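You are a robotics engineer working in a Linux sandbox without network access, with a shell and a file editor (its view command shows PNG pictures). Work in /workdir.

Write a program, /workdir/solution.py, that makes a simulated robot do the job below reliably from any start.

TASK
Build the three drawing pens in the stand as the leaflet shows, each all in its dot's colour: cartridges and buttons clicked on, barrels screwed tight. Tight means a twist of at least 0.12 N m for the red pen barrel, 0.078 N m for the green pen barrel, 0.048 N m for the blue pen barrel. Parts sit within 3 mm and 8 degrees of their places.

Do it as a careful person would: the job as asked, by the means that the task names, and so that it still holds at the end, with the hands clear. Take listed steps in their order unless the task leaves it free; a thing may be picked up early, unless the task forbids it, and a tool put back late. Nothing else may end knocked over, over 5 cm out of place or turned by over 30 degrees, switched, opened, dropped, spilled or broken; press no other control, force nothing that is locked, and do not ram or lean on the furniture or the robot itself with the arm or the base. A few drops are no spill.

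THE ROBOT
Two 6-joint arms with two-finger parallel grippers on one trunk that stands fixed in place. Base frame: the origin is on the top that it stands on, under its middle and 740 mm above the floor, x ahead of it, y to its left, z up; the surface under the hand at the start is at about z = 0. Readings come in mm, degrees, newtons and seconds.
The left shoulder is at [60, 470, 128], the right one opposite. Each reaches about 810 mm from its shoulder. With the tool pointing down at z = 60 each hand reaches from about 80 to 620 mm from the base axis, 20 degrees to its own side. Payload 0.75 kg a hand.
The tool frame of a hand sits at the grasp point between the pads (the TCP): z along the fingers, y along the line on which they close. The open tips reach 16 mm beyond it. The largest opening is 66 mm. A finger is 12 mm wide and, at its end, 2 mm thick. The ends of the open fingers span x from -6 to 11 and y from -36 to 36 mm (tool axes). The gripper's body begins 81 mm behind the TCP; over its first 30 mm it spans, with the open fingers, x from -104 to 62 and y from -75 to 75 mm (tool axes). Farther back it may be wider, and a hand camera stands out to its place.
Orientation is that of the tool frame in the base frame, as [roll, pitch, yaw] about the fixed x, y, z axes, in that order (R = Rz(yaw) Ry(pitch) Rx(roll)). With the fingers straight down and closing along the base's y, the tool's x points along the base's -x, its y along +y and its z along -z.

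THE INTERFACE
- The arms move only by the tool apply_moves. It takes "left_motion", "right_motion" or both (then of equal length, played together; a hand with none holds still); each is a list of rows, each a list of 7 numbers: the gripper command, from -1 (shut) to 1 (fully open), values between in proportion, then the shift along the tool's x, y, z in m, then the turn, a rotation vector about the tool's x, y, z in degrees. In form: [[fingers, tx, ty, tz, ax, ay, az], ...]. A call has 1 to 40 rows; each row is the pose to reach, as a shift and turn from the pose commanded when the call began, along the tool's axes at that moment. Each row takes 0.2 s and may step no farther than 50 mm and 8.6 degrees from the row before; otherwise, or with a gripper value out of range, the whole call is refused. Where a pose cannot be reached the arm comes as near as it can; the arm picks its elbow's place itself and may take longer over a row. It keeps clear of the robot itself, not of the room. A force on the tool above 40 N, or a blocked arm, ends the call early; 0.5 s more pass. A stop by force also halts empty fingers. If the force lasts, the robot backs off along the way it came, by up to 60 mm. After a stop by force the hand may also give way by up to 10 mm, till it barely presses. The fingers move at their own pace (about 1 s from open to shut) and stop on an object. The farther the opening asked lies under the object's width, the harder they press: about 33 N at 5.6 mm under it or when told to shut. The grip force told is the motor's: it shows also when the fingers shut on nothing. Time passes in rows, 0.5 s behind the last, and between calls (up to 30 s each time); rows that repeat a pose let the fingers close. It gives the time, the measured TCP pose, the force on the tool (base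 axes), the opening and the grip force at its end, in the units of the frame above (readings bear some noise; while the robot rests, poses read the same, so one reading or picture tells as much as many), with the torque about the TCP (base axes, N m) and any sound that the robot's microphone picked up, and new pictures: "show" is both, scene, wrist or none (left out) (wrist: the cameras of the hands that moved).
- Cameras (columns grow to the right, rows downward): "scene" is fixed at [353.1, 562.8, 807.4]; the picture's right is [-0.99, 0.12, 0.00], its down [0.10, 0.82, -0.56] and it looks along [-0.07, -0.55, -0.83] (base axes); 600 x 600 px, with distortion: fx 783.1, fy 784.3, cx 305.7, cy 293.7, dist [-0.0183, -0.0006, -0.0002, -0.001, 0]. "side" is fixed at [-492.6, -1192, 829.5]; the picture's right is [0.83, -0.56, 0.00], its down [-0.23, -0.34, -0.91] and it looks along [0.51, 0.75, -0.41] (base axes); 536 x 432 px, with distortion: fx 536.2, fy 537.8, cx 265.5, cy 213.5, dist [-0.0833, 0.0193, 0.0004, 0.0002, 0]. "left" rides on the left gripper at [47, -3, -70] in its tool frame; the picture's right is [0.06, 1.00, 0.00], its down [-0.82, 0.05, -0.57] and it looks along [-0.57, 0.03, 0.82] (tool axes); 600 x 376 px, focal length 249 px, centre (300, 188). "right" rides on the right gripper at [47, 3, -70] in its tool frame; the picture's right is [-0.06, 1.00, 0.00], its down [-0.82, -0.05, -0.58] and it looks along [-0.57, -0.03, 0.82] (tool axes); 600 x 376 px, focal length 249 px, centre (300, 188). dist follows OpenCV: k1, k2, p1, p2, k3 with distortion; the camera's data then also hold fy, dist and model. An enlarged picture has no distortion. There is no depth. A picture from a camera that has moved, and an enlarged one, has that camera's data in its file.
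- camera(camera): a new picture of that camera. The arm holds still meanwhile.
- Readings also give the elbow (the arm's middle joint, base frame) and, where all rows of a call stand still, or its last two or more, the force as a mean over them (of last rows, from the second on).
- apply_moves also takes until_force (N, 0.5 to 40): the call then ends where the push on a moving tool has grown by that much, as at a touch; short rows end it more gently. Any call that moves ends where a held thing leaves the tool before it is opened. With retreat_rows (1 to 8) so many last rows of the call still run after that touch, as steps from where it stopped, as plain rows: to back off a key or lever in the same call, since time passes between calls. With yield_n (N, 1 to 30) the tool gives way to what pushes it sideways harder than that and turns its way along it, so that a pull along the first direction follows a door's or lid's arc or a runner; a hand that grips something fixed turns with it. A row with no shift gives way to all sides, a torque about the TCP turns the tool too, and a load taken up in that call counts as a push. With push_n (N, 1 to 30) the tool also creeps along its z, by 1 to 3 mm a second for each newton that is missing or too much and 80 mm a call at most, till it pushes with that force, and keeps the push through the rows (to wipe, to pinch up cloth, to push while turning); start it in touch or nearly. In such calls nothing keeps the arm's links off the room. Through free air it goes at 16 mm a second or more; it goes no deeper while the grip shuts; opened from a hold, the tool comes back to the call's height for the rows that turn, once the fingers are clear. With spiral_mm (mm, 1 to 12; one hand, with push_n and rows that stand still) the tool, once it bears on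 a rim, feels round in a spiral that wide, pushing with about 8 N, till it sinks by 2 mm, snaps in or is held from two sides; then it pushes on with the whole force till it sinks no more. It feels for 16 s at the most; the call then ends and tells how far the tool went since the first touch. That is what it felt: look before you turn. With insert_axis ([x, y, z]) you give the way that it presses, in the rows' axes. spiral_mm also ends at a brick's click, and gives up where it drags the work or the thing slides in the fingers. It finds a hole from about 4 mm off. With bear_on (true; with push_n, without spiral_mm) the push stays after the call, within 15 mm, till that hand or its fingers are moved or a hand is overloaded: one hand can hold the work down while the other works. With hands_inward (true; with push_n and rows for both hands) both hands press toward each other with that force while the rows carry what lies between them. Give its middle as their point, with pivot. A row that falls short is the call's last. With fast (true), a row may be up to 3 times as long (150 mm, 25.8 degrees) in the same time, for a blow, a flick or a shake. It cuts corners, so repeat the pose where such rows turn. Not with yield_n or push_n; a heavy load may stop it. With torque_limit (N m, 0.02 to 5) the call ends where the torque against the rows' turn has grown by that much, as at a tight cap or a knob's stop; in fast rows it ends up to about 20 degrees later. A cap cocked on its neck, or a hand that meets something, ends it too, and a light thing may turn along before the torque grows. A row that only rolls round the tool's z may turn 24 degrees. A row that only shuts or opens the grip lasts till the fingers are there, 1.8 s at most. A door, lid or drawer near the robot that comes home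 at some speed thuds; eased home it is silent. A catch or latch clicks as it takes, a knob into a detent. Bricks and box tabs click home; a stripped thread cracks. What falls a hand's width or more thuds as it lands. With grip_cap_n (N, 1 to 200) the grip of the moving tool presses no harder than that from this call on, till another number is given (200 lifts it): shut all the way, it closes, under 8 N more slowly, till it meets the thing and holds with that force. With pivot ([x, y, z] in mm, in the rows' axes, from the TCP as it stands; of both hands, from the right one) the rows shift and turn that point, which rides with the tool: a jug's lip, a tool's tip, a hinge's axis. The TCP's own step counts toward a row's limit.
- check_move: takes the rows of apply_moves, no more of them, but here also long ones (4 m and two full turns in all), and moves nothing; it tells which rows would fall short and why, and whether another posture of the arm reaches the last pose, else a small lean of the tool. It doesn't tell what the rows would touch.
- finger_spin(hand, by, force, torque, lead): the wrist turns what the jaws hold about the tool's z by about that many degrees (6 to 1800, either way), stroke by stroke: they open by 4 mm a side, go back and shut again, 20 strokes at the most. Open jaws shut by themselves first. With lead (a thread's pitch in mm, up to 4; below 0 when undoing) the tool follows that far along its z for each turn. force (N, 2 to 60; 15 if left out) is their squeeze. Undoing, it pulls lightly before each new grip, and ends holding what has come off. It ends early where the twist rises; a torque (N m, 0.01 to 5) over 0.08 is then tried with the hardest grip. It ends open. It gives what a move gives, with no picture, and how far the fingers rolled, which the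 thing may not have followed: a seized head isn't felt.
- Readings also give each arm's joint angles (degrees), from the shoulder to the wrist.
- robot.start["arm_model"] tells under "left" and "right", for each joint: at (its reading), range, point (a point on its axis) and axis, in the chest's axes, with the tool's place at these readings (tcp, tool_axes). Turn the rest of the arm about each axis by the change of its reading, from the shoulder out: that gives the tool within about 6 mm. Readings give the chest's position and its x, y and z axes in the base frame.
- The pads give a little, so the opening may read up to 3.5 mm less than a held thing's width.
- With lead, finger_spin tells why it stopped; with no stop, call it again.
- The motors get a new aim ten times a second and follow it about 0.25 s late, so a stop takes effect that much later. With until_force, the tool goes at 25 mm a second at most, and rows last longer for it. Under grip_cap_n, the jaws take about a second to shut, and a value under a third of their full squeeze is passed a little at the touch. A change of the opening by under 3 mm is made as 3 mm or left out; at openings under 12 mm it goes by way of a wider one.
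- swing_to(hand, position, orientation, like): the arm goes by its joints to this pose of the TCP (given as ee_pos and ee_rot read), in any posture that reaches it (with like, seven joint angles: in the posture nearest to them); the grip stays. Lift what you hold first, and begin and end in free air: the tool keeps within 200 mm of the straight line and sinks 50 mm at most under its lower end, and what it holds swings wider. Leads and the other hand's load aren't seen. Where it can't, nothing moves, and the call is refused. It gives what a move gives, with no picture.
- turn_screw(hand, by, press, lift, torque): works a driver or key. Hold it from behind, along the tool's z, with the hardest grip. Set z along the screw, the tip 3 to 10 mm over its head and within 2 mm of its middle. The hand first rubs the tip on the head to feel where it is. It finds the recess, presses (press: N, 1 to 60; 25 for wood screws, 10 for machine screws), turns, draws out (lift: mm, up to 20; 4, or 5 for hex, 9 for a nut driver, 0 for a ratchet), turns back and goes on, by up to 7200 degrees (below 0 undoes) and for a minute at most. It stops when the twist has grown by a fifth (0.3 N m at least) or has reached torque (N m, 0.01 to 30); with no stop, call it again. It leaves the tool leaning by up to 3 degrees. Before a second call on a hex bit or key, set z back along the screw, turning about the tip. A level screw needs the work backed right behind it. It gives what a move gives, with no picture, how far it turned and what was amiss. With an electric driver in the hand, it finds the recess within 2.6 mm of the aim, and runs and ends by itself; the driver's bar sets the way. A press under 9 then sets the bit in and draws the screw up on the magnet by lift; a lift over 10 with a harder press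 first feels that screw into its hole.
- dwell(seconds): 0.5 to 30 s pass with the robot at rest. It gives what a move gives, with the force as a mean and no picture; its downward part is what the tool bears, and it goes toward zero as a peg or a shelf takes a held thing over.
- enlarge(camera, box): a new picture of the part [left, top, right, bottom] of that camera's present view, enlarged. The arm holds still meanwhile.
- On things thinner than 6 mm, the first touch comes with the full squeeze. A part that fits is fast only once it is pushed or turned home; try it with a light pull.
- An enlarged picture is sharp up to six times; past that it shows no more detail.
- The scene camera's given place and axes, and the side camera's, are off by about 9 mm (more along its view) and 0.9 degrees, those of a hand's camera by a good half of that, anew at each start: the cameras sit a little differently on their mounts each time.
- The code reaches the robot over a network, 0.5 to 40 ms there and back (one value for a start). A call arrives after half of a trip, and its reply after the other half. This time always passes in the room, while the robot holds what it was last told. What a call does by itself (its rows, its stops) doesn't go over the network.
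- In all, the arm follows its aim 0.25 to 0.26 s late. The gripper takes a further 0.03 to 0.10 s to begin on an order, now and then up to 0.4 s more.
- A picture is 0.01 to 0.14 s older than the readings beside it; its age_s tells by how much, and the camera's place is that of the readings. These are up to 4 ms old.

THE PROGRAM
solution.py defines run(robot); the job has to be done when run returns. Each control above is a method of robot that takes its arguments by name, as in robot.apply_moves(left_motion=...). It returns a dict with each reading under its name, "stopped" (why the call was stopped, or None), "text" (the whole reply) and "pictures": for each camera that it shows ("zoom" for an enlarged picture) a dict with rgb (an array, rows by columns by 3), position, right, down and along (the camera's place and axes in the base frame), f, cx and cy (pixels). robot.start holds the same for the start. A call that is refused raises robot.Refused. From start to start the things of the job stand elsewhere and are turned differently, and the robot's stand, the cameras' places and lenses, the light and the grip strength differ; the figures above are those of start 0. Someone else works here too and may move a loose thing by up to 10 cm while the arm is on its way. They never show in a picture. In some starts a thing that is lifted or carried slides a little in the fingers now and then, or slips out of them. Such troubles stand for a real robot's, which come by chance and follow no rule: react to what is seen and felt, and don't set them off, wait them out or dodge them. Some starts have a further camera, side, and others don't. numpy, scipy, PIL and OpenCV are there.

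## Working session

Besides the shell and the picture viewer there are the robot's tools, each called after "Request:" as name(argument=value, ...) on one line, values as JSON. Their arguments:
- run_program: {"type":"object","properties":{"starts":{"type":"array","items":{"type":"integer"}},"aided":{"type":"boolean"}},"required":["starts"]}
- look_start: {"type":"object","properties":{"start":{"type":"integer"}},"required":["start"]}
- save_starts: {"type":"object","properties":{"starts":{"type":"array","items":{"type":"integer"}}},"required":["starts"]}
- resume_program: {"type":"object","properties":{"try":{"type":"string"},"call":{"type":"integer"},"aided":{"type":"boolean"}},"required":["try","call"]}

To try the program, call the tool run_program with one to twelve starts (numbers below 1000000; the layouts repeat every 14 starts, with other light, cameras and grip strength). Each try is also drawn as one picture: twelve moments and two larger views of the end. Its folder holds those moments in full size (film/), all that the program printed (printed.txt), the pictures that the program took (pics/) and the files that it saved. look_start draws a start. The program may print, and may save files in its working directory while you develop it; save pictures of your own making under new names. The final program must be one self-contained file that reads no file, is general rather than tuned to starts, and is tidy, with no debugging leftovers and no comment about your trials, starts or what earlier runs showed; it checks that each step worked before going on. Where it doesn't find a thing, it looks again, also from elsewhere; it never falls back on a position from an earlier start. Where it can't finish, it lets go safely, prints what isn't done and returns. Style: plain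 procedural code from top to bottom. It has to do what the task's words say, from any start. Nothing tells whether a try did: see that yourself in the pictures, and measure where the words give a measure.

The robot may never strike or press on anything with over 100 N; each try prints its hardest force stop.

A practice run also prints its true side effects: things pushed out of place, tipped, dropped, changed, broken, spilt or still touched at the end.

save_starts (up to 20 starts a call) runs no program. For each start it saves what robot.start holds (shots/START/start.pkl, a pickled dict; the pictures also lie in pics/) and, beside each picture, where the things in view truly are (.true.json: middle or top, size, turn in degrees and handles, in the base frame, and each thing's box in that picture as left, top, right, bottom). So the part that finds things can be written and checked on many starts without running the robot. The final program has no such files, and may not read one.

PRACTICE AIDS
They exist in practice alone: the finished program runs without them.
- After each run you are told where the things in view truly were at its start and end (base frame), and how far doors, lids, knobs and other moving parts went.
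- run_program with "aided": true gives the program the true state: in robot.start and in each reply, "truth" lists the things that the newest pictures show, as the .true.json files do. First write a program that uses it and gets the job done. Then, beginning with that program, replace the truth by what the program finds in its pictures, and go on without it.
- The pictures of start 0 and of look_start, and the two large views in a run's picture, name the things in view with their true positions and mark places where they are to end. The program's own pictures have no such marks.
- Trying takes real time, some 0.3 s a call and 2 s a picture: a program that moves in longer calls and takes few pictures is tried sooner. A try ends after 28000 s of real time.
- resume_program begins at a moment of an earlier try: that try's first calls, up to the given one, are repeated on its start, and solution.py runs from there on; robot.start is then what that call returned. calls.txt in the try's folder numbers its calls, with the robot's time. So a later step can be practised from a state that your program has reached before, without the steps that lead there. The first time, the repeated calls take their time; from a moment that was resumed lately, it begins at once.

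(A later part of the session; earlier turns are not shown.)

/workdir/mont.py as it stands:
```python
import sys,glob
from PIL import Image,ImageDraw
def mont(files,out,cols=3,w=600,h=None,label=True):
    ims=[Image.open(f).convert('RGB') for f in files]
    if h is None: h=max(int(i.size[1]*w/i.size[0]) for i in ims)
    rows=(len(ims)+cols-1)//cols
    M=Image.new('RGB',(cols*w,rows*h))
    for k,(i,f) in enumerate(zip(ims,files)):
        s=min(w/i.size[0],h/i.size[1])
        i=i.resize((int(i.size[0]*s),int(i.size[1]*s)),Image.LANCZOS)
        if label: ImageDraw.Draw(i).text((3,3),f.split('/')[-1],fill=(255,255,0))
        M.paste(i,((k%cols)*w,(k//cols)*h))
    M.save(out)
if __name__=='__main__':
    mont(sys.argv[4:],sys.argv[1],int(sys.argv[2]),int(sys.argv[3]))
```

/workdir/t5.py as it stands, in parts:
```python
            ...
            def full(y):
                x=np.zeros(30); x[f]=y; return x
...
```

View /workdir/v/a.png

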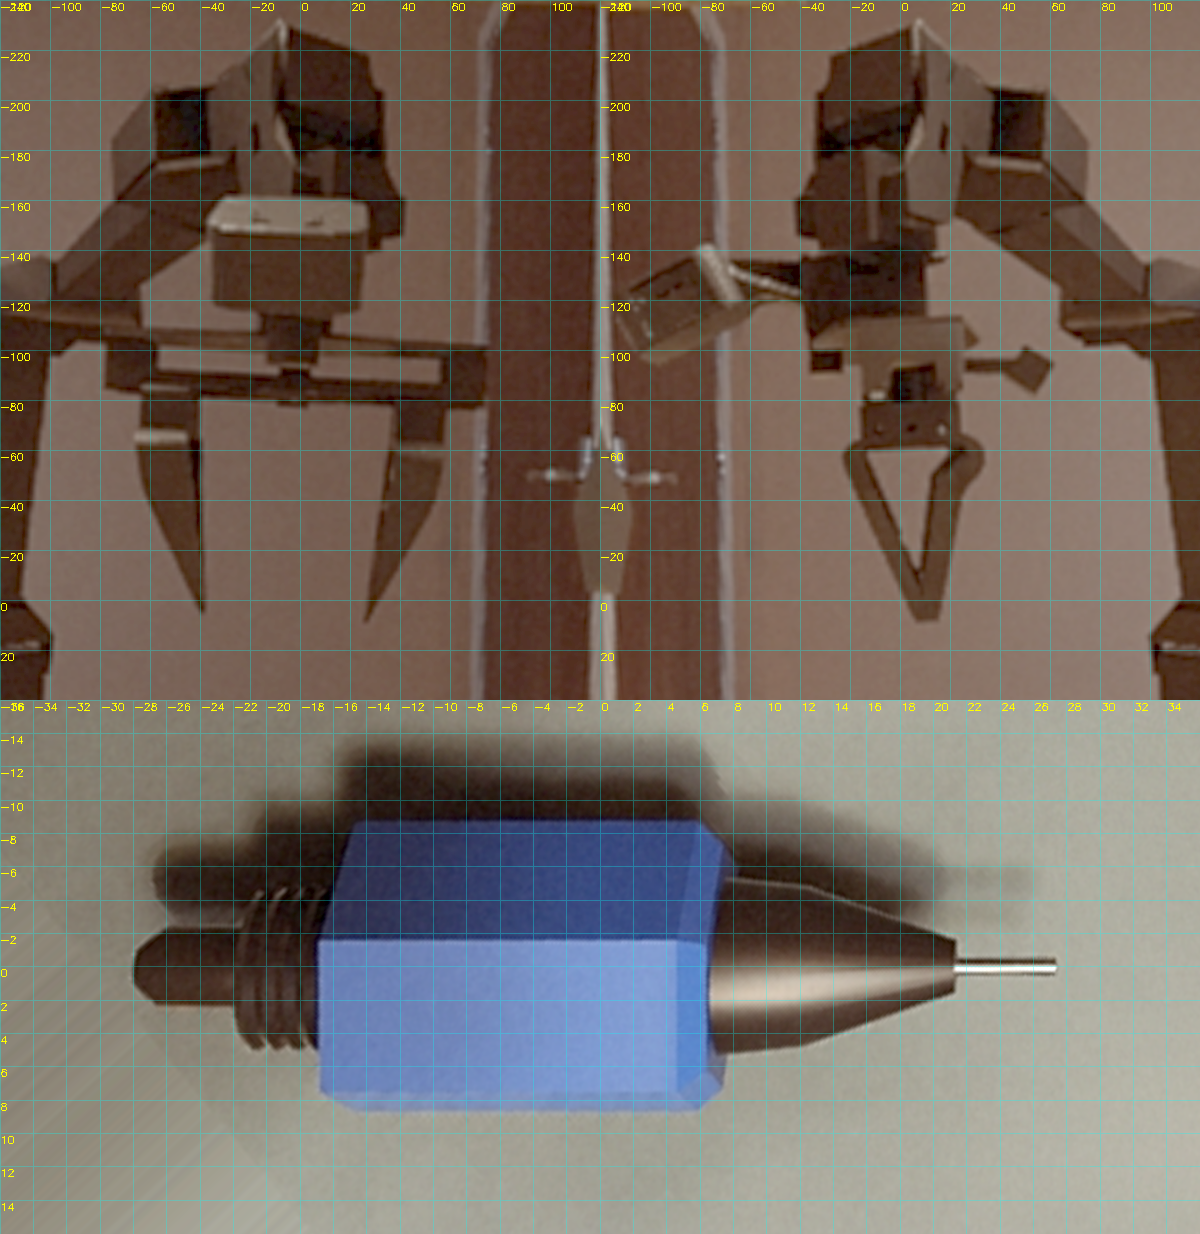

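```bash
cd /workdir
mkdir -p src; cat > src/a_base.py <<'EOF'
"""Builds three drawing pens in their stand: nib units, cartridges, barrels, end buttons.

Lengths are in mm and angles in degrees. Poses are 4 x 4 matrices in the stand's frame, whose origin
lies on the table under the stand's middle, with the row of sockets along y. A part's own z runs
from its lower end to its upper end as it is built in.
"""
import itertools
from types import SimpleNamespace as Record

import cv2
import numpy as np
from numpy.linalg import inv, norm
from scipy.optimize import least_squares
from scipy.spatial.transform import Rotation

COLOURS = ("red", "green", "blue")

# The stand and the board that it is set into.
STAND_TOP, RACK_TOP, BOARD_TOP = 48.0, 38.0, 12.0
ROWS, SOCKET_X, DOT_X = (60.0, 0.0, -60.0), 8.0, -18.0
RACK_HOLE_FLOOR = 16.0
BOARD_BACK = 155.0
FIXTURES = (  # middle x, middle y, half depth, half width, top
    (0, 0, 40, 95, STAND_TOP),
    (50, 225, 15, 75, RACK_TOP), (-50, 225, 15, 75, RACK_TOP), (50, -225, 15, 75, RACK_TOP),
    *((x, y, 12, 12, 20.0) for x in (-35, 35) for y in (-90, 90)),
    *((-50, y, 4, 4, 16.0) for y in (-170, -225, -280)),
    (0, 0, BOARD_BACK, 340, BOARD_TOP),
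    (0, 0, 2000, 2000, 0.0))

# The arms.
JOINT_LOW = np.array([-100, -60, 21, -150, 13, -166])
JOINT_HIGH = np.array([100, 66, 165, 150, 121, 166])
PARK = np.array([0.0, -15, 95, 0, 95, 0])
FULL_OPENING = 66.0
FINGER_TIP = np.array([5.0, 0.0, 16.0])

job = Record()


class Setback(Exception):
    """A step did not work out; it may be tried again."""


# ---------------------------------------------------------------- poses

def frame(shift=(0, 0, 0), turn=(0, 0, 0)):
    pose = np.eye(4)
    pose[:3, :3] = cv2.Rodrigues(np.radians(np.asarray(turn, float)))[0]
    pose[:3, 3] = shift
    return pose


def nudge(six):
    return frame(six[:3], six[3:])


def six_of(pose):
    return np.r_[pose[:3, 3], Rotation.from_matrix(pose[:3, :3]).as_rotvec(degrees=True)]


def spin(angle):
    return frame(turn=(0, 0, angle))


def pitch(angle):
    return frame(turn=(0, angle, 0))


def raised(pose, height):
    return frame((0, 0, height)) @ pose


def carry(pose, points):
    return np.asarray(points, float) @ pose[:3, :3].T + pose[:3, 3]


def unit(vectors):
    return vectors / (norm(vectors, axis=-1, keepdims=True) + 1e-12)


def angle_between(a, b):
    return np.degrees(np.arccos(np.clip(unit(a) @ unit(b), -1, 1)))


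def bearing(vector):
    return np.degrees(np.arctan2(vector[1], vector[0]))


# ---------------------------------------------------------------- kinematics

def make_arm(side):
    """The arm's measures from the robot's own model, with the left arm's joints unmirrored."""
    start = job.robot.start
    model = start["arm_model"][side]
    points = np.array(model["point"])
    upper = points[3] - points[1]
    forward = np.cross(model["axis"][1], (0, 0, 1))
    mirror = np.sign(model["axis"][0][2])
    arm = Record(side=side, shoulder=points[1] + start["chest position"], upper=norm(upper),
                 fore=norm(points[5] - points[3]), hand=norm(model["tcp"] - points[5]),
                 bend=np.degrees(np.arctan2(upper @ forward, upper[2])) - model["at"][1],
                 sign=np.array([mirror, 1, 1, mirror, 1, mirror]),
                 errors=np.zeros(18), base=np.eye(4), sightings=[], tips=None,
                 grip=FULL_OPENING, held=None)
    read_arm(arm, start)
    arm.aim = arm.q.copy()
    arm.given_mount = inv(motor_pose(arm, arm.q)) @ given_pose(start["pictures"][side])
    arm.mount = arm.given_mount
    return arm


def given_pose(picture):
    pose = frame(picture["position"])
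    axes = np.c_[picture["right"], picture["down"], picture["along"]]
    pose[:3, :3] = Rotation.from_matrix(axes).as_matrix()
    return pose


def links(arm, q):
    """Elbow, wrist and tool pose in the robot's base frame."""
    swing = frame(arm.shoulder, (0, 0, q[0]))
    lean, slope = np.radians(q[1] + arm.bend), np.radians(q[1] + q[2])
    elbow = arm.upper * np.array([np.sin(lean), 0, np.cos(lean)])
    wrist = elbow + arm.fore * np.array([np.sin(slope), 0, np.cos(slope)])
    tool = swing @ frame(wrist, (0, q[1] + q[2], 0)) @ spin(q[3]) @ pitch(q[4])
    return carry(swing, elbow), carry(swing, wrist), tool @ frame((0, 0, arm.hand), (0, 0, q[5]))


def motor_pose(arm, q):
    return links(arm, q)[2]


def motor_joints(arm, pose):
    wrist = pose[:3, 3] - arm.hand * pose[:3, 2] - arm.shoulder
    span = norm(wrist)
    cosine = (span ** 2 - arm.upper ** 2 - arm.fore ** 2) / (2 * arm.upper * arm.fore)
    fold = np.arccos(np.clip(cosine, -1, 1))
    lean = np.arctan2(norm(wrist[:2]), wrist[2]) - np.arctan2(arm.fore * np.sin(fold),
                                                              arm.upper + arm.fore * np.cos(fold))
    q = [bearing(wrist), np.degrees(lean) - arm.bend, np.degrees(fold) + arm.bend]
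    rest = (spin(q[0]) @ pitch(q[1] + q[2]))[:3, :3].T @ pose[:3, :3]
    return np.array(q + [bearing(rest[:2, 2]), np.degrees(np.arccos(np.clip(rest[2, 2], -1, 1))),
                         bearing((-rest[2, 0], rest[2, 1]))])


def tool_pose(arm, q=None):
    """Where the tool truly is at these joint readings."""
    return arm.base @ motor_pose(arm, (arm.q if q is None else q) + arm.errors[:6])


def joints_for(arm, pose, margin=0.0):
    """The joint readings that truly bring the tool to the pose, or None if it is out of reach."""
    q = motor_joints(arm, inv(arm.base) @ pose) - arm.errors[:6]
    return q if np.all((q > JOINT_LOW + margin) & (q < JOINT_HIGH - margin)) else None


def read_arm(arm, reply):
    pose = frame(reply[arm.side + "_ee_pos"])
    pose[:3, :3] = Rotation.from_euler("xyz", reply[arm.side + "_ee_rot"], degrees=True).as_matrix()
    q = np.delete(reply[arm.side + "_joint angles"], 2) * arm.sign
    finer = motor_joints(arm, pose)
    arm.q = finer if np.abs(finer - q).max() < 1.0 else q
    arm.opening = reply[arm.side + "_opening"]
    arm.force = np.array(reply[arm.side + "_force"])


def other_arm(arm):
    return job.arms[1] if arm is job.arms[0] else job.arms[0]


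# ---------------------------------------------------------------- clearance

def hand_balls():
    """Balls (x, y, z, radius) that cover one shut finger, and those that cover the rest of the hand."""
    finger = [(x, 1, 14.5, 1.5) for x in (-4.5, -1.5, 1.5, 4.5)]
    for z, radius in ((11.5, 2), (8, 2.5), (3, 3), (-3, 3.8), (-11, 5), (-20, 6.5), (-32, 8.5), (-46, 11)):
        edge = 6 + 0.36 * (16 - z) - radius
        finger += [(x, radius, z, radius) for x in np.linspace(-edge, edge, 4)]
    finger += [(x, 12, -63, 12) for x in (-11, 11)]
    body = [(x, y, -87, 13) for x in (-26, -7, 13) for y in np.linspace(-63, 63, 9)]
    body += [(35, 0, -85, 8), (50, 0, -82, 12), (-50, 0, -117, 16), (-14, 0, -115, 34)]
    body += [(x, y, z, 20) for x, z in ((-88, -104), (-76, -116)) for y in (-10, 10)]
    body += [(0, 0, z, 40) for z in (-145, -175, -205)]
    return np.array(finger, float), np.array(body, float)


FINGER_BALLS, BODY_BALLS = hand_balls()


def arm_balls(arm, q, opening, load=None):
    """Balls over the fingers, the hand, the forearm and the load (a part and its pose in the tool)."""
    elbow, wrist, tool = links(arm, q + arm.errors[:6])
    finger = FINGER_BALLS + (0, opening / 2, 0, 0)
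    balls = [finger, finger * (1, -1, 1, 1), BODY_BALLS]
    if load is not None:
        shape, in_tool = load[0].shape, load[1]
        heights = np.linspace(shape.low + 3, shape.high - 3, 8)
        balls.append(np.c_[carry(in_tool, np.outer(heights, (0, 0, 1))), np.full(8, shape.radius)])
    balls = np.vstack(balls)
    forearm = carry(arm.base, np.linspace(elbow, wrist, 7)[:-1])
    return np.vstack([np.c_[carry(arm.base @ tool, balls[:, :3]), balls[:, 3]], np.c_[forearm, np.full(6, 36)]])


def obstacles(without=()):
    """Boxes round the fixtures, the leaflet behind the board and every part that is not held."""
    boxes = [(frame((x, y, top - 100)), (dx, dy, 100)) for x, y, dx, dy, top in FIXTURES]
    boxes.append((frame((BOARD_BACK + 6, 0, 0), (0, 17, 0)) @ frame((50, 0, 145)), (50, 260, 145)))
    for part in job.parts.values():
        if part.pose is not None and not any(part is other for other in without):
            shape = part.shape
            boxes.append((part.pose @ frame((0, 0, (shape.low + shape.high) / 2)),
                          (shape.radius, shape.radius, (shape.high - shape.low) / 2)))
    return np.array([inv(pose) for pose, _ in boxes]), np.array([half for _, half in boxes], float)


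def gaps(balls, boxes):
    """Each ball's distance from the nearest box."""
    into, half = boxes
    local = balls[:, :3] @ into[:, :3, :3].transpose(0, 2, 1) + into[:, None, :3, 3]
    outside = np.maximum(np.abs(local) - half[:, None], 0)
    return np.sqrt((outside ** 2).sum(2).min(0)) - balls[:, 3]


def gap_between(balls, others):
    balls, others = balls[::2], others[::2]
    apart = norm(balls[:, None, :3] - others[None, :, :3], axis=2)
    return (apart - balls[:, 3:] - others[:, 3]).min()


def floor_at(point):
    return max(top for x, y, dx, dy, top in FIXTURES if abs(point[0] - x) <= dx and abs(point[1] - y) <= dy)


# ---------------------------------------------------------------- motion

def slack(q):
    """How far each joint's aim has to lead before friction lets the joint follow."""
    return np.array([0.08, np.clip(0.58 + 0.01 * q[1], 0.5, 1.1), 0.5, 0.2, 0.3, 0.2])


def send(arm, aims, rest=0, **options):
    """Plays joint aims as rows of the tool, and keeps track of the aim that was last given."""
    aims = list(aims) + [aims[-1]] * rest
    reply = None
    for first in range(0, len(aims), 40):
        chunk = aims[first:first + 40]
        origin = inv(motor_pose(arm, arm.aim))
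        steps = [six_of(origin @ motor_pose(arm, aim)) for aim in chunk]
        fingers = 2 * arm.grip / FULL_OPENING - 1
        rows = [[fingers, *(step[:3] / 1000).tolist(), *step[3:].tolist()] for step in steps]
        reply = job.robot.apply_moves(**{arm.side + "_motion": rows}, **options)
        read_arm(arm, reply)
        arm.aim = arm.q.copy() if reply["stopped"] else chunk[-1].copy()
        if reply["stopped"]:
            break
    return reply


def in_steps(arm, start, goal, stride, turn=7.0):
    """Joint values from start to goal, so close that the tool steps no farther than stride."""
    samples = [motor_pose(arm, q) for q in np.linspace(start, goal, 7)]
    steps = np.array([six_of(inv(a) @ b) for a, b in zip(samples, samples[1:])])
    count = 6 * max(norm(steps[:, :3], axis=1).max() / stride, norm(steps[:, 3:], axis=1).max() / turn,
                    np.abs(goal - start).max() / 60)
    return list(np.linspace(start, goal, int(count) + 2)[1:])


def follow(arm, path, stride=35.0, rest=0, touching=False, **options):
    """Takes the joints through the path, each aim leading by the joint's slack."""
    aims, here, aim = [], arm.q, arm.aim
    for q in path:
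        lead = np.where(np.abs(q - here) > 0.04, np.sign(q - here) * slack(q), aim - here)
        taken_up = here + lead
        if norm(six_of(inv(motor_pose(arm, aim)) @ motor_pose(arm, taken_up))[:3]) > 45 - stride:
            aims += in_steps(arm, aim, taken_up, 35)
        aims += in_steps(arm, taken_up, q + lead, stride, 6.0)
        here, aim = q, q + lead
    reply = send(arm, aims, rest, **options)
    if not touching:
        arm.aim = arm.q + np.clip(arm.aim - arm.q, -1.2 * slack(arm.q) - 0.1, 1.2 * slack(arm.q) + 0.1)
    if arm.held is not None and arm.opening < arm.held[0].shape.radius:
        raise Setback(f"the {arm.held[0].name} left the fingers")
    if reply["stopped"] and not touching:
        raise Setback(f"the {arm.side} arm was stopped: {reply['stopped']}")
    return reply


def line_to(arm, goal, start=None, spacing=12.0):
    """Joint values along a straight line of the tool, or None where it is out of reach."""
    start = tool_pose(arm) if start is None else start
    whole = six_of(inv(start) @ goal)
    count = int(max(norm(whole[:3]) / spacing, norm(whole[3:]) / 5)) + 1
    path = [joints_for(arm, start @ nudge(whole * (i + 1) / count), -3.0) for i in range(count)]
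    return None if any(q is None for q in path) else path


def slide(arm, goal, stride=12.0, **options):
    path = line_to(arm, goal)
    if path is None:
        raise Setback(f"the {arm.side} arm cannot follow a straight line there")
    return follow(arm, path, stride, **options)


def settle(arm, goal, point=(0, 0, 10), within=0.6, height=1.0, tries=7):
    """Corrects the tool's pose until a point that rides with it is where the goal puts it."""
    for _ in range(tries):
        now = tool_pose(arm)
        miss = carry(goal, point) - carry(now, point)
        if norm(miss[:2]) < within and abs(miss[2]) < height and norm(six_of(inv(now) @ goal)[3:]) < 1.0:
            return True
        slide(arm, goal)
    return False


def travel(arm, goal, margin=20.0):
    """Goes to joint values through free air, in an arch that is as high as the things below need."""
    boxes = obstacles()
    other = other_arm(arm)
    fellow = arm_balls(other, other.q, other.opening, other.held)
    opening = max(arm.grip, arm.opening)

    def room(q):
        balls = arm_balls(arm, q, opening, arm.held)
        return min(gaps(balls, boxes).min(), gap_between(balls, fellow) - 15)

    start = arm.q
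    shares = np.linspace(0, 1, int(np.abs((goal - start) * (3, 3, 3, 1, 1, 0.6)).max() / 6) + 3)
    needed = np.minimum(margin, np.minimum(room(start) + 150 * shares, room(goal) + 150 * (1 - shares)) - 3)
    best = None
    for arch, turn_first in itertools.product((0, 5, 10, 16, 24, 34), (0, 1, -1)):
        ahead = np.outer(turn_first * shares * (1 - shares), (0, 0, 0, 1, 1, 1))
        path = start + (shares[:, None] + ahead) * (goal - start)
        path[:, 1] -= arch * np.sin(np.pi * shares) ** 0.6
        spare = min(room(q) - least for q, least in zip(path[1:-1], needed[1:-1]))
        if best is None or spare > best[0]:
            best = spare, path
        if spare >= 0:
            break
    if best[0] < -margin / 2:
        raise Setback(f"the {arm.side} arm has no free way")
    follow(arm, list(best[1][1:]), 30.0)
    if np.abs(arm.q - goal).max() > 1.5:
        follow(arm, [goal])
    if np.abs(arm.q - goal).max() > 4:
        raise Setback(f"the {arm.side} arm fell short")


def set_grip(arm, opening):
    arm.grip = opening
    return send(arm, [arm.aim], rest=1)


def park(arm):
    if np.abs(arm.q - PARK).max() > 5:
        travel(arm, PARK)


EOF
cat > src/b_calib.py <<'EOF'
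# ---------------------------------------------------------------- pictures

def make_view(picture, pose):
    return Record(rgb=picture["rgb"], f=picture["f"], centre=np.array([picture["cx"], picture["cy"]]),
                  size=np.array(picture["rgb"].shape[1::-1]), pose=pose, tints={})


def project(view, points, pose=None):
    pose = view.pose if pose is None else pose
    local = (np.asarray(points, float) - pose[:3, 3]) @ pose[:3, :3]
    return view.centre + view.f * local[..., :2] / np.maximum(local[..., 2:], 5.0)


def on_level(view, pixels, height):
    """Where the rays through the pixels meet a level plane."""
    flat = (np.asarray(pixels, float) - view.centre) / view.f
    rays = np.concatenate([flat, np.ones_like(flat[..., :1])], -1) @ view.pose[:3, :3].T
    return view.pose[:3, 3] + rays * (height - view.pose[2, 3]) / np.minimum(rays[..., 2:], -0.02)


def in_picture(view, pixels, border=3):
    return np.all((pixels > border) & (pixels < view.size - border), axis=-1)


def sample(image, pixels):
    pixels = np.asarray(pixels, np.float32) - 0.5
    return cv2.remap(image, pixels[..., 0], pixels[..., 1], cv2.INTER_LINEAR, borderMode=cv2.BORDER_REPLICATE)


def tint(view, colour):
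    """How strongly each pixel shows the colour, whatever the shade: 0 for grey and wood, near 1 for a part."""
    if colour not in view.tints:
        r, g, b = cv2.split(cv2.GaussianBlur(view.rgb.astype(np.float32), (0, 0), 0.7))
        lead = {"red": 0.8 * (r - 1.9 * np.maximum(g, b)), "green": 1.1 * (g - np.maximum(r, b)),
                "blue": 1.3 * (b - np.maximum(r, g))}[colour]
        view.tints[colour] = np.clip(2.4 * lead / (r + g + b + 25), 0, 1)
    return view.tints[colour]


def blobs(view, colour, least=14):
    """The pixels of each patch of the colour."""
    count, labels, stats, _ = cv2.connectedComponentsWithStats((tint(view, colour) > 0.27).astype(np.uint8))
    return [np.argwhere(labels == i)[:, ::-1] + 0.5 for i in range(1, count) if stats[i, 4] >= least]


def steps_across(image, pixels, normals, width):
    """The steepest rise of the image along each normal: how far off it is, and the values either side."""
    offsets = np.arange(-width - 1.5, width + 1.51, 0.25)
    lines = pixels[:, None] + offsets[:, None] * normals[:, None]
    aside = normals[:, None, ::-1] * (1, -1)
    profile = sum(sample(image, lines + k * aside) for k in (-1, 0, 1)) / 3
    rise = profile[:, 8:] - profile[:, :-8]
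    peak = np.clip(rise.argmax(1), 2, rise.shape[1] - 3)
    rows = np.arange(len(peak))
    before, top, after = rise[rows, peak - 2], rise[rows, peak], rise[rows, peak + 2]
    found = offsets[peak + 4] + 0.5 * np.clip((before - after) / (2 * (before - 2 * top + after) - 1e-6), -1, 1)
    low, high = profile[rows, peak - 2], profile[rows, peak + 10]
    return found, low, np.where((top >= before) & (top >= after), high, low)


def snap(arm):
    """A picture of the hand's camera at rest."""
    reply = send(arm, [arm.aim], show="wrist")
    return make_view(reply["pictures"][arm.side], tool_pose(arm) @ arm.mount)


def zoom(camera, view, points, border=8.0):
    """An enlarged picture round the points, from the camera that took the view."""
    pixels = project(view, points)
    shape = view.size / view.size[0]
    pad = border * view.f / norm(np.mean(points, axis=0) - view.pose[:3, 3])
    width = np.clip(((np.ptp(pixels, axis=0) + 2 * pad) / shape).max(), view.size[0] / 6, view.size[0] * 0.9)
    corner = np.clip((pixels.min(0) + pixels.max(0) - width * shape) / 2, 0, view.size - width * shape)
    box = [int(value) for value in (*corner, *(corner + width * shape))]
    return make_view(job.robot.enlarge(camera=camera, box=box)["pictures"]["zoom"], view.pose)


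# ---------------------------------------------------------------- the stand as a gauge

def stand_edges():
    """Points on the edges of the stand's top, dots and sockets, each with its way toward the white."""
    edges = []
    for y in ROWS:
        for angle in range(0, 360, 15):
            out = spin(angle)[:3, 0]
            edges.append((np.array([DOT_X, y, STAND_TOP]) + 7.95 * out, out))
        for angle, aside in itertools.product(range(30, 390, 60), (-2.5, 0, 2.5)):
            edges.append((carry(frame((SOCKET_X, y, STAND_TOP), (0, 0, angle)), (7.75, aside, 0)), spin(angle)[:3, 0]))
    for side in (1, -1):
        edges += [((40 * side, y, STAND_TOP), (-side, 0, 0)) for y in range(-90, 91, 5)]
        edges += [((x, 95 * side, STAND_TOP), (0, -side, 0)) for x in range(-35, 36, 5)]
    return np.array(edges, float).transpose(1, 0, 2)


STAND_POINTS, STAND_WAYS = stand_edges()
DOTS = np.array([(DOT_X, y, STAND_TOP) for y in ROWS])


def fit_stand(view, guess, spread, widths):
    """The camera's pose from the stand's edges: the pose, its information matrix, and how many edges agree."""
    white = (view.rgb.min(2).astype(np.float32) / 255) ** 2.2
    along = np.cross(STAND_WAYS, (0, 0, 1))
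    change = np.zeros(6)
    for width in widths:
        pose = guess @ nudge(change)
        pixels = project(view, STAND_POINTS, pose)
        normals = unit(project(view, STAND_POINTS + 0.1 * along, pose) - pixels)[:, ::-1] * (1, -1)
        normals *= np.sign(((project(view, STAND_POINTS + 0.1 * STAND_WAYS, pose) - pixels) * normals).sum(1))[:, None]
        found, low, high = steps_across(white, pixels, normals, width)
        seen = in_picture(view, pixels) & (high - low > 0.16 * (high + low) + 0.004)
        if seen.sum() < 25:
            return guess, None, 0
        targets = (pixels + found[:, None] * normals)[seen]

        def misses(six):
            return ((project(view, STAND_POINTS[seen], guess @ nudge(six)) - targets) * normals[seen]).sum(1)

        change, information = robust_fit(misses, change, spread, max(0.35, width / 6))
    return guess @ nudge(change), information, int((np.abs(misses(change)) < 0.5).sum())


def robust_fit(misses, start, spread, scale):
    """Gauss-Newton that discounts outliers and holds the values near zero within their spread."""
    values = np.array(start, float)
    slopes = np.array([(misses(values + 0.01 * step) - misses(values)) / 0.01 for step in np.eye(len(values))]).T
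    for _ in range(8):
        miss = misses(values)
        weights = 1 / (1 + (miss / scale) ** 2) ** 1.5 / (2 * scale) ** 2
        information = slopes.T @ (slopes * weights[:, None])
        values -= np.linalg.solve(information + np.diag(1 / spread ** 2),
                                  slopes.T @ (weights * miss) + values / spread ** 2)
    return values, information


def dot_rows(view):
    """Rows of three patches, one of each colour, that are spaced and sized like the stand's dots."""
    patches = []
    for colour in COLOURS:
        spots = [on_level(view, blob, STAND_TOP) for blob in blobs(view, colour)]
        patches.append([(colour, spot.mean(0)) for spot in spots
                        if np.all(np.abs(spot[:, :2].std(0) - 4) < 2)])
    for trio in itertools.product(*patches):
        for a, b, c in itertools.permutations(trio):
            if abs(norm(a[1] - c[1]) - 120) < 22 and norm(b[1] - (a[1] + c[1]) / 2) < 7:
                yield (a[0], b[0], c[0]), np.array([a[1], b[1], c[1]])


def sight_stand(view, zoomed=1.0):
    """The camera's pose in the stand's frame from a picture whose own pose may be far off."""
    best = Record(count=0)
    for order, dots in dot_rows(view):
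        stand = frame(dots[1], (0, 0, bearing(dots[0] - dots[2]) - 90)) @ frame(-DOTS[1])
        guess, pixels = inv(stand) @ view.pose, project(view, dots)
        spread = np.array([15, 15, 15, 3, 3, 3.0])
        guess = guess @ nudge(least_squares(
            lambda six: np.r_[(project(view, DOTS, guess @ nudge(six)) - pixels).ravel(), six / spread], np.zeros(6)).x)
        pose, information, count = fit_stand(view, guess, spread, np.array([8, 5, 3, 2, 2]) * zoomed)
        if count > best.count:
            best = Record(count=count, pose=pose, information=information, order=order, stand=stand)
    return best if best.count >= 120 else None


def add_sighting(arm, pose, information):
    """Takes a measured pose of the hand's camera into the arm's calibration."""
    doubt = inv(information + np.eye(6) * 1e-3) + np.diag(np.array([0.25, 0.25, 0.25, 0.07, 0.07, 0.07]) ** 2)
    arm.sightings.append((arm.q.copy(), inv(pose), np.linalg.cholesky(inv(doubt)).T))
    calibrate(arm)


def apply_errors(arm, errors):
    """Errors are the six joint offsets, the shift and turn of the arm's foot, and those of its camera."""
    arm.errors = errors
    arm.base = inv(job.stand) @ frame(arm.shoulder) @ nudge(errors[6:12]) @ frame(-arm.shoulder)
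    arm.mount = arm.given_mount @ nudge(errors[12:])


def calibrate(arm):
    spread = np.array([1, 1, 1, 2.5, 2.5, 2.5, 14, 14, 4, 0.6, 0.6, 1.5, 6, 6, 6, 0.5, 0.5, 0.5])

    def misses(errors):
        apply_errors(arm, errors)
        parts = [weight @ six_of(seen @ tool_pose(arm, q) @ arm.mount) for q, seen, weight in arm.sightings]
        if arm.tips is not None:
            view, pixels, points = arm.tips
            parts.append((project(view, points, arm.mount) - pixels).ravel() / 0.4)
        return np.concatenate(parts + [errors / spread])

    apply_errors(arm, least_squares(misses, arm.errors, loss="soft_l1", f_scale=2.0, x_scale=spread, max_nfev=8).x)


def find_finger_tips(arm, views):
    """The open fingers are what stays dark in all of the hand's pictures; their tips place the camera."""
    bright = np.max([view.rgb.mean(2) for view in views], axis=0).astype(np.float32)
    bright = cv2.resize(bright, None, fx=4, fy=4, interpolation=cv2.INTER_CUBIC)
    points = np.array([FINGER_TIP + (0, side * (arm.opening / 2 + 1), 0) for side in (-1, 1)])
    pixels = []
    for expected in project(views[0], points, arm.mount):
        left, top = (4 * (expected - 28)).astype(int)
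        window = bright[top:top + 224, left:left + 224]
        dark = window < (np.percentile(window, 8) + np.median(window[:40])) / 2
        labels = cv2.connectedComponents(dark.astype(np.uint8))[1]
        if not dark[-1].any():
            return
        finger = np.argwhere(labels == np.bincount(labels[-1][dark[-1]]).argmax())[:, ::-1]
        end = finger[finger[:, 1] < finger[:, 1].min() + 8]
        pixels.append(((end[:, 0].min() + end[:, 0].max() + 1) / 2 + left, end[:, 1].mean() - 4 + top))
    arm.tips = views[0], np.array(pixels) / 4, points
    calibrate(arm)


def gauge(arm):
    """A picture of the hand's camera, placed by the stand where enough of that shows."""
    view = snap(arm)
    spread = np.array([1.5, 1.5, 1.5, 0.4, 0.4, 0.4])
    pose, information, count = fit_stand(view, view.pose, spread, (4, 2.5, 2))
    if count >= 70:
        add_sighting(arm, pose, information)
        view.pose = pose
    return view


# ---------------------------------------------------------------- places to look from

def viewpoints(arm, point, distance, margin=25.0):
    """Joint values from which the hand's camera sees the point past the fingers, with the way that it looks."""
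    ray = arm.mount[:3, :3] @ unit(np.array([0, -0.36, 1]))
    ahead = frame(-arm.mount[:3, 3] - distance * ray)
    out = bearing(point - carry(arm.base, arm.shoulder))
    boxes = obstacles()
    found = []
    for swing, tilt, roll in itertools.product((0, -35, 35, -70, 70), (-20, 0, 15, 30, 45, 60), range(-150, 151, 30)):
        pose = frame(point, (0, 0, out + swing)) @ pitch(180 - tilt) @ spin(roll) @ ahead
        q = joints_for(arm, pose, 4.0)
        if q is not None and abs(q[3]) < 100 and gaps(arm_balls(arm, q, arm.grip), boxes).min() > margin:
            found.append((q, pose[:3, :3] @ ray))
    return found


def effort(arm, q):
    return np.abs((q - arm.q) * (2, 2, 2, 1, 1, 1)).max() / 100


def find_stand():
    """Finds the stand in the fixed cameras, or else with the hands from high above the table."""
    def cameras():
        for name in set(job.robot.start["pictures"]) & {"scene"}:
            rows, columns = job.robot.start["pictures"][name]["rgb"].shape[:2]
            picture = job.robot.enlarge(camera=name, box=[2, 2, columns - 2, rows - 2])["pictures"]["zoom"]
            yield make_view(picture, given_pose(picture))
        for swing, arm in itertools.product((45, 25, 65), job.arms):
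            follow(arm, [np.array([swing * arm.sign[0], -20, 85, 0, 105, 0])])
            yield snap(arm)
            follow(arm, [PARK])

    for view in cameras():
        sighting = sight_stand(view)
        if sighting is not None:
            job.stand, job.order = sighting.stand, sighting.order
            for arm in job.arms:
                apply_errors(arm, np.zeros(18))
            return
    raise Setback("the stand is not to be seen")


def learn_arm(arm):
    """Looks at the stand from very different postures to learn where the hand truly is."""
    views, visited = [], []
    for distance in (300, 230, 190, 230, 170, 260, 170, 200, 200, 200, 200):
        if len(arm.sightings) >= 7:
            break
        options = [q for q, way in viewpoints(arm, np.array([0, 0, STAND_TOP]), distance, 45.0)
                   if way[2] < -0.6 and tool_pose(arm, q)[2, 3] > 125]
        if not options:
            continue
        goal = max(options, key=lambda q: min([norm((q - seen) * (2, 1, 1, 1, 1, 0.45)) for seen in visited],
                                              default=0) - 12 * effort(arm, q))
        visited.append(goal)
        travel(arm, goal, 45.0)
        view = snap(arm)
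        views.append(view)
        sighting = sight_stand(view)
        if sighting is not None:
            view.pose = sighting.pose
            add_sighting(arm, sighting.pose, sighting.information)
    if len(arm.sightings) < 4:
        raise Setback(f"the {arm.side} hand's camera does not make out the stand")
    find_finger_tips(arm, views)


EOF
cat > exp/hooks.py <<'EOF'


# ======== development hooks
import pickle as _pk, time as _tm, traceback as _tb
np.set_printoptions(precision=2,suppress=True,linewidth=200)
class _Rec:
    def __init__(s,robot): s._r=robot; s.start=robot.start; s.Refused=robot.Refused; s.n=0; s.last=robot.start; s.t=0; s.log=[]
    def __getattr__(s,name):
        def f(**k):
            r=getattr(s._r,name)(**k); s.n+=1; s.t=r.get('time_s',s.t)
            if 'truth' in r: s.truth=r['truth']
            extra=[l for l in r['text'].split('\n') if not l.startswith(('left_','right_','chest','time_s','left joints','right joints')) and name!='enlarge']
            if extra or r['stopped']: print('   [%d t%.0f %s]'%(s.n,s.t,name),r['stopped'],extra)
            s.log.append((name,{a:b for a,b in k.items()},{a:b for a,b in r.items() if a not in('pictures','text')}))
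            return r
        return f
def dbg(*a): print('[%d t%.0f]'%(job.robot.n,job.robot.t),*a,flush=True)
EOF
cat > exp/e1.py <<'EOF'
def run(robot):
    job.robot=_Rec(robot); job.parts={}; job.stand=np.eye(4)
    job.arms=[make_arm(s) for s in ('left','right')]
    for arm in job.arms[::-1]: follow(arm,[np.r_[arm.q[0],PARK[1:]],PARK])
    find_stand(); dbg(six_of(job.stand),job.order)
    out={}
    for arm in job.arms:
        learn_arm(arm); dbg(arm.side,len(arm.sightings),arm.errors)
        if arm.tips: dbg('tips',arm.tips[1].ravel(),(project(arm.tips[0],arm.tips[2],arm.mount)-arm.tips[1]).ravel())
        out[arm.side]=dict(arm.__dict__); out[arm.side]['sightings']=list(arm.sightings)
        rng=np.random.default_rng(1)
        for i in range(5):
            y=ROWS[i%3]; th=rng.choice([-35,40,45]); az=bearing(np.array([8,y,0])-carry(arm.base,arm.shoulder))+rng.choice([-25,25])
            T=frame((8,y,125),(0,0,az+(180 if th>0 else 0)))@pitch(180+th)
            q=joints_for(arm,T,2)
            if q is None: continue
            travel(arm,q); errs=[]
            for k in range(6):
                errs.append(carry(T,(0,0,10))-carry(tool_pose(arm),(0,0,10))); slide(arm,T)
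            pred=tool_pose(arm)@arm.mount; n=len(arm.sightings); v=gauge(arm)
            P=carry(inv(pred),[8,y,100]); dbg(th,q.round(),len(arm.sightings)-n,'pred err',carry(v.pose,P)-[8,y,100],six_of(inv(pred)@v.pose)[3:],'xy',norm(np.array(errs)[:,:2],axis=1),'z',np.array(errs)[:,2])
        dbg(arm.errors); out[arm.side+'2']=dict(arm.__dict__)
        park(arm)
    _pk.dump((out,job.stand,job.robot.log),open('log.pkl','wb'))
EOF
cat > build.sh <<'EOF'
#!/bin/bash
cd /workdir; if [ -z "$1" ]; then cat src/*.py > solution.py; else cat src/*.py exp/hooks.py "$@" > solution.py; fi; python3 -m py_compile solution.py
EOF
chmod +x build.sh; ./build.sh exp/e1.py; cat > t8.py <<'EOF'
from solution import *
import pickle
for s in range(14):
    st=pickle.load(open(f'shots/{s}/start.pkl','rb')); job.robot=Record(start=st)
    a=make_arm('left'); b=make_arm('right')
    p=st['pictures']['scene']; K=np.array([[p['f'],0,p['cx']],[0,p['fy'],p['cy']],[0,0,1]]); K2=K.copy(); K2[1,1]=p['f']
    p=dict(p,rgb=cv2.undistort(p['rgb'],K,p['dist'],None,K2)); v=make_view(p,given_pose(p)); r=sight_stand(v)
    print(s,r and (r.count,r.order,six_of(r.stand)),a.bend,b.bend,b.upper,b.fore,b.hand,b.q,six_of(b.mount))
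EOF
python3 t8.py | cut -c1-250
```

```text
0 None 11.223380613238339 11.211026156015336 305.8805158881487 300.0070999159853 199.72929179266623 [ 63.12  36.63  33.81   0.18 110.54  62.87] [ 49.32   2.98 -70.04 -26.8  -28.5   90.19]
1 (230, ('red', 'green', 'blue'), array([301.11,  38.84,   0.  ,   0.  ,   0.  ,   0.25])) 11.216133323741216 11.2172756193075 305.88721777805625 300.01909939202204 199.81846761498295 [ 0.11 -3.76 99.12 -0.1  85.44 -0.18] [ 46.27   2.82 -69.97 -26.85
2 (230, ('red', 'green', 'blue'), array([339.  ,  39.75,   0.  ,   0.  ,   0.  ,   0.56])) 11.235078313490394 11.237249617685505 305.88720143216193 299.91928914292924 199.82051946684552 [ 0.02 -3.79 99.12 -0.2  85.46 -0.17] [ 47.76   4.32 -69.86 -26.
3 (230, ('red', 'green', 'blue'), array([348.95,  57.06,   0.  ,   0.  ,   0.  ,  -0.15])) 11.226284508353565 11.230101294036023 305.86130843897206 300.02823200492315 199.82194574170276 [-0.02 -3.85 99.28 -0.2  85.36  0.1 ] [ 45.89   2.98 -70.08 -26.
4 None 11.234626839053824 11.218676242034581 305.874238862968 300.0188494078331 199.81754177248803 [ 0.01 -3.85 99.21  0.1  85.34  0.1 ] [ 47.56   1.74 -69.82 -26.96 -28.42  90.24]
5 (230, ('red', 'green', 'blue'), array([301.67,  48.18,   0.  ,   0.  ,   0.  ,   0.33])) 11.224415259160162 11.238711532940385 305.87425520955503 299.9196892503058 199.7170248126083 [ 0.14 -3.81 99.19  0.   85.32  0.04] [ 47.36   0.98 -69.93 -26.87
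6 (229, ('red', 'green', 'blue'), array([329.76,  29.56,   0.  ,   0.  ,   0.  ,   0.2 ])) 11.22761935018821 11.217249617685503 305.88720143216193 300.0001833332773 199.72052974093572 [ 0.02 -3.78 99.1  -0.2  85.48  0.03] [ 48.78   3.46 -69.84 -26.94
7 (229, ('red', 'green', 'blue'), array([356.92,  46.46,   0.  ,   0.  ,   0.  ,  -0.22])) 11.226969037721593 11.230136587925774 305.8613247862502 300.010083163883 199.81864277389136 [ 0.11 -3.84 99.2  -0.1  85.34 -0.08] [ 46.25   3.14 -70.25 -26.78 
8 (230, ('red', 'green', 'blue'), array([350.07,  98.61,   0.  ,   0.  ,   0.  ,  -0.28])) 11.22234506062603 11.230101294036023 305.86130843897206 300.01909939202204 199.72145603314632 [-0.09 -3.83 99.22 -0.1  85.4  -0.18] [ 48.68   2.86 -70.13 -26.8
9 (229, ('red', 'green', 'blue'), array([349.46,  46.79,   0.  ,   0.  ,   0.  ,  -0.27])) 11.226818668797842 11.237290477375822 305.88721777805625 299.91987263267504 199.81964367899366 [ 0.12 -3.78 99.16 -0.   85.42 -0.08] [ 47.08   1.16 -69.95 -26.
10 (229, ('red', 'green', 'blue'), array([346.1 ,  44.58,   0.  ,   0.  ,   0.  ,   0.25])) 11.235165575796227 11.234428775987118 305.9132393342923 299.9386770658296 199.8214452955438 [ 0.11 -3.78 99.22 -0.1  85.36  0.12] [ 46.18   3.28 -69.97 -26.73
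11 (223, ('red', 'green', 'blue'), array([325.4 ,  23.6 ,   0.  ,   0.  ,   0.  ,   0.87])) 11.225926113336321 11.228823101237573 305.9293055593073 299.9267910674203 199.71464643335503 [ 63.43  38.05  30.66  -0.   111.96  63.12] [ 47.95   2.02 -69.97
12 (228, ('red', 'green', 'blue'), array([358.13,  24.32,  -0.  ,   0.  ,   0.  ,  -0.43])) 11.222665102185402 11.21871896260404 305.87425520955503 299.9916998851802 199.7156478596507 [ 0.14 -3.79 99.13 -0.   85.36 -0.16] [ 48.15   1.65 -70.22 -26.88
13 (227, ('red', 'green', 'blue'), array([321.21,  30.77,   0.  ,   0.  ,   0.  ,  -0.76])) 11.224392965139131 11.217249617685503 305.88720143216193 300.0376976314809 199.71915281214268 [-0.   -3.74 99.15  0.2  85.39  0.08] [ 46.29   2.57 -69.95 -26.
```

```bash
cd /workdir && ls && cat build.sh && wc -l src/*.py exp/*.py
```

```text
__pycache__
build.sh
cams.pkl
exp
kin.py
mont.py
pics
runs
shots
solution.py
src
start0
t1.py
t2.py
t3.py
t4.py
t5.py
t6.py
t7.py
t8.py
v
vis0.py
#!/bin/bash
cd /workdir; if [ -z "$1" ]; then cat src/*.py > solution.py; else cat src/*.py exp/hooks.py "$@" > solution.py; fi; python3 -m py_compile solution.py
  358 src/a_base.py
  289 src/b_calib.py
   61 exp/calib.py
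   24 exp/e1.py
   17 exp/hooks.py
   49 exp/steps.py
  798 total
```

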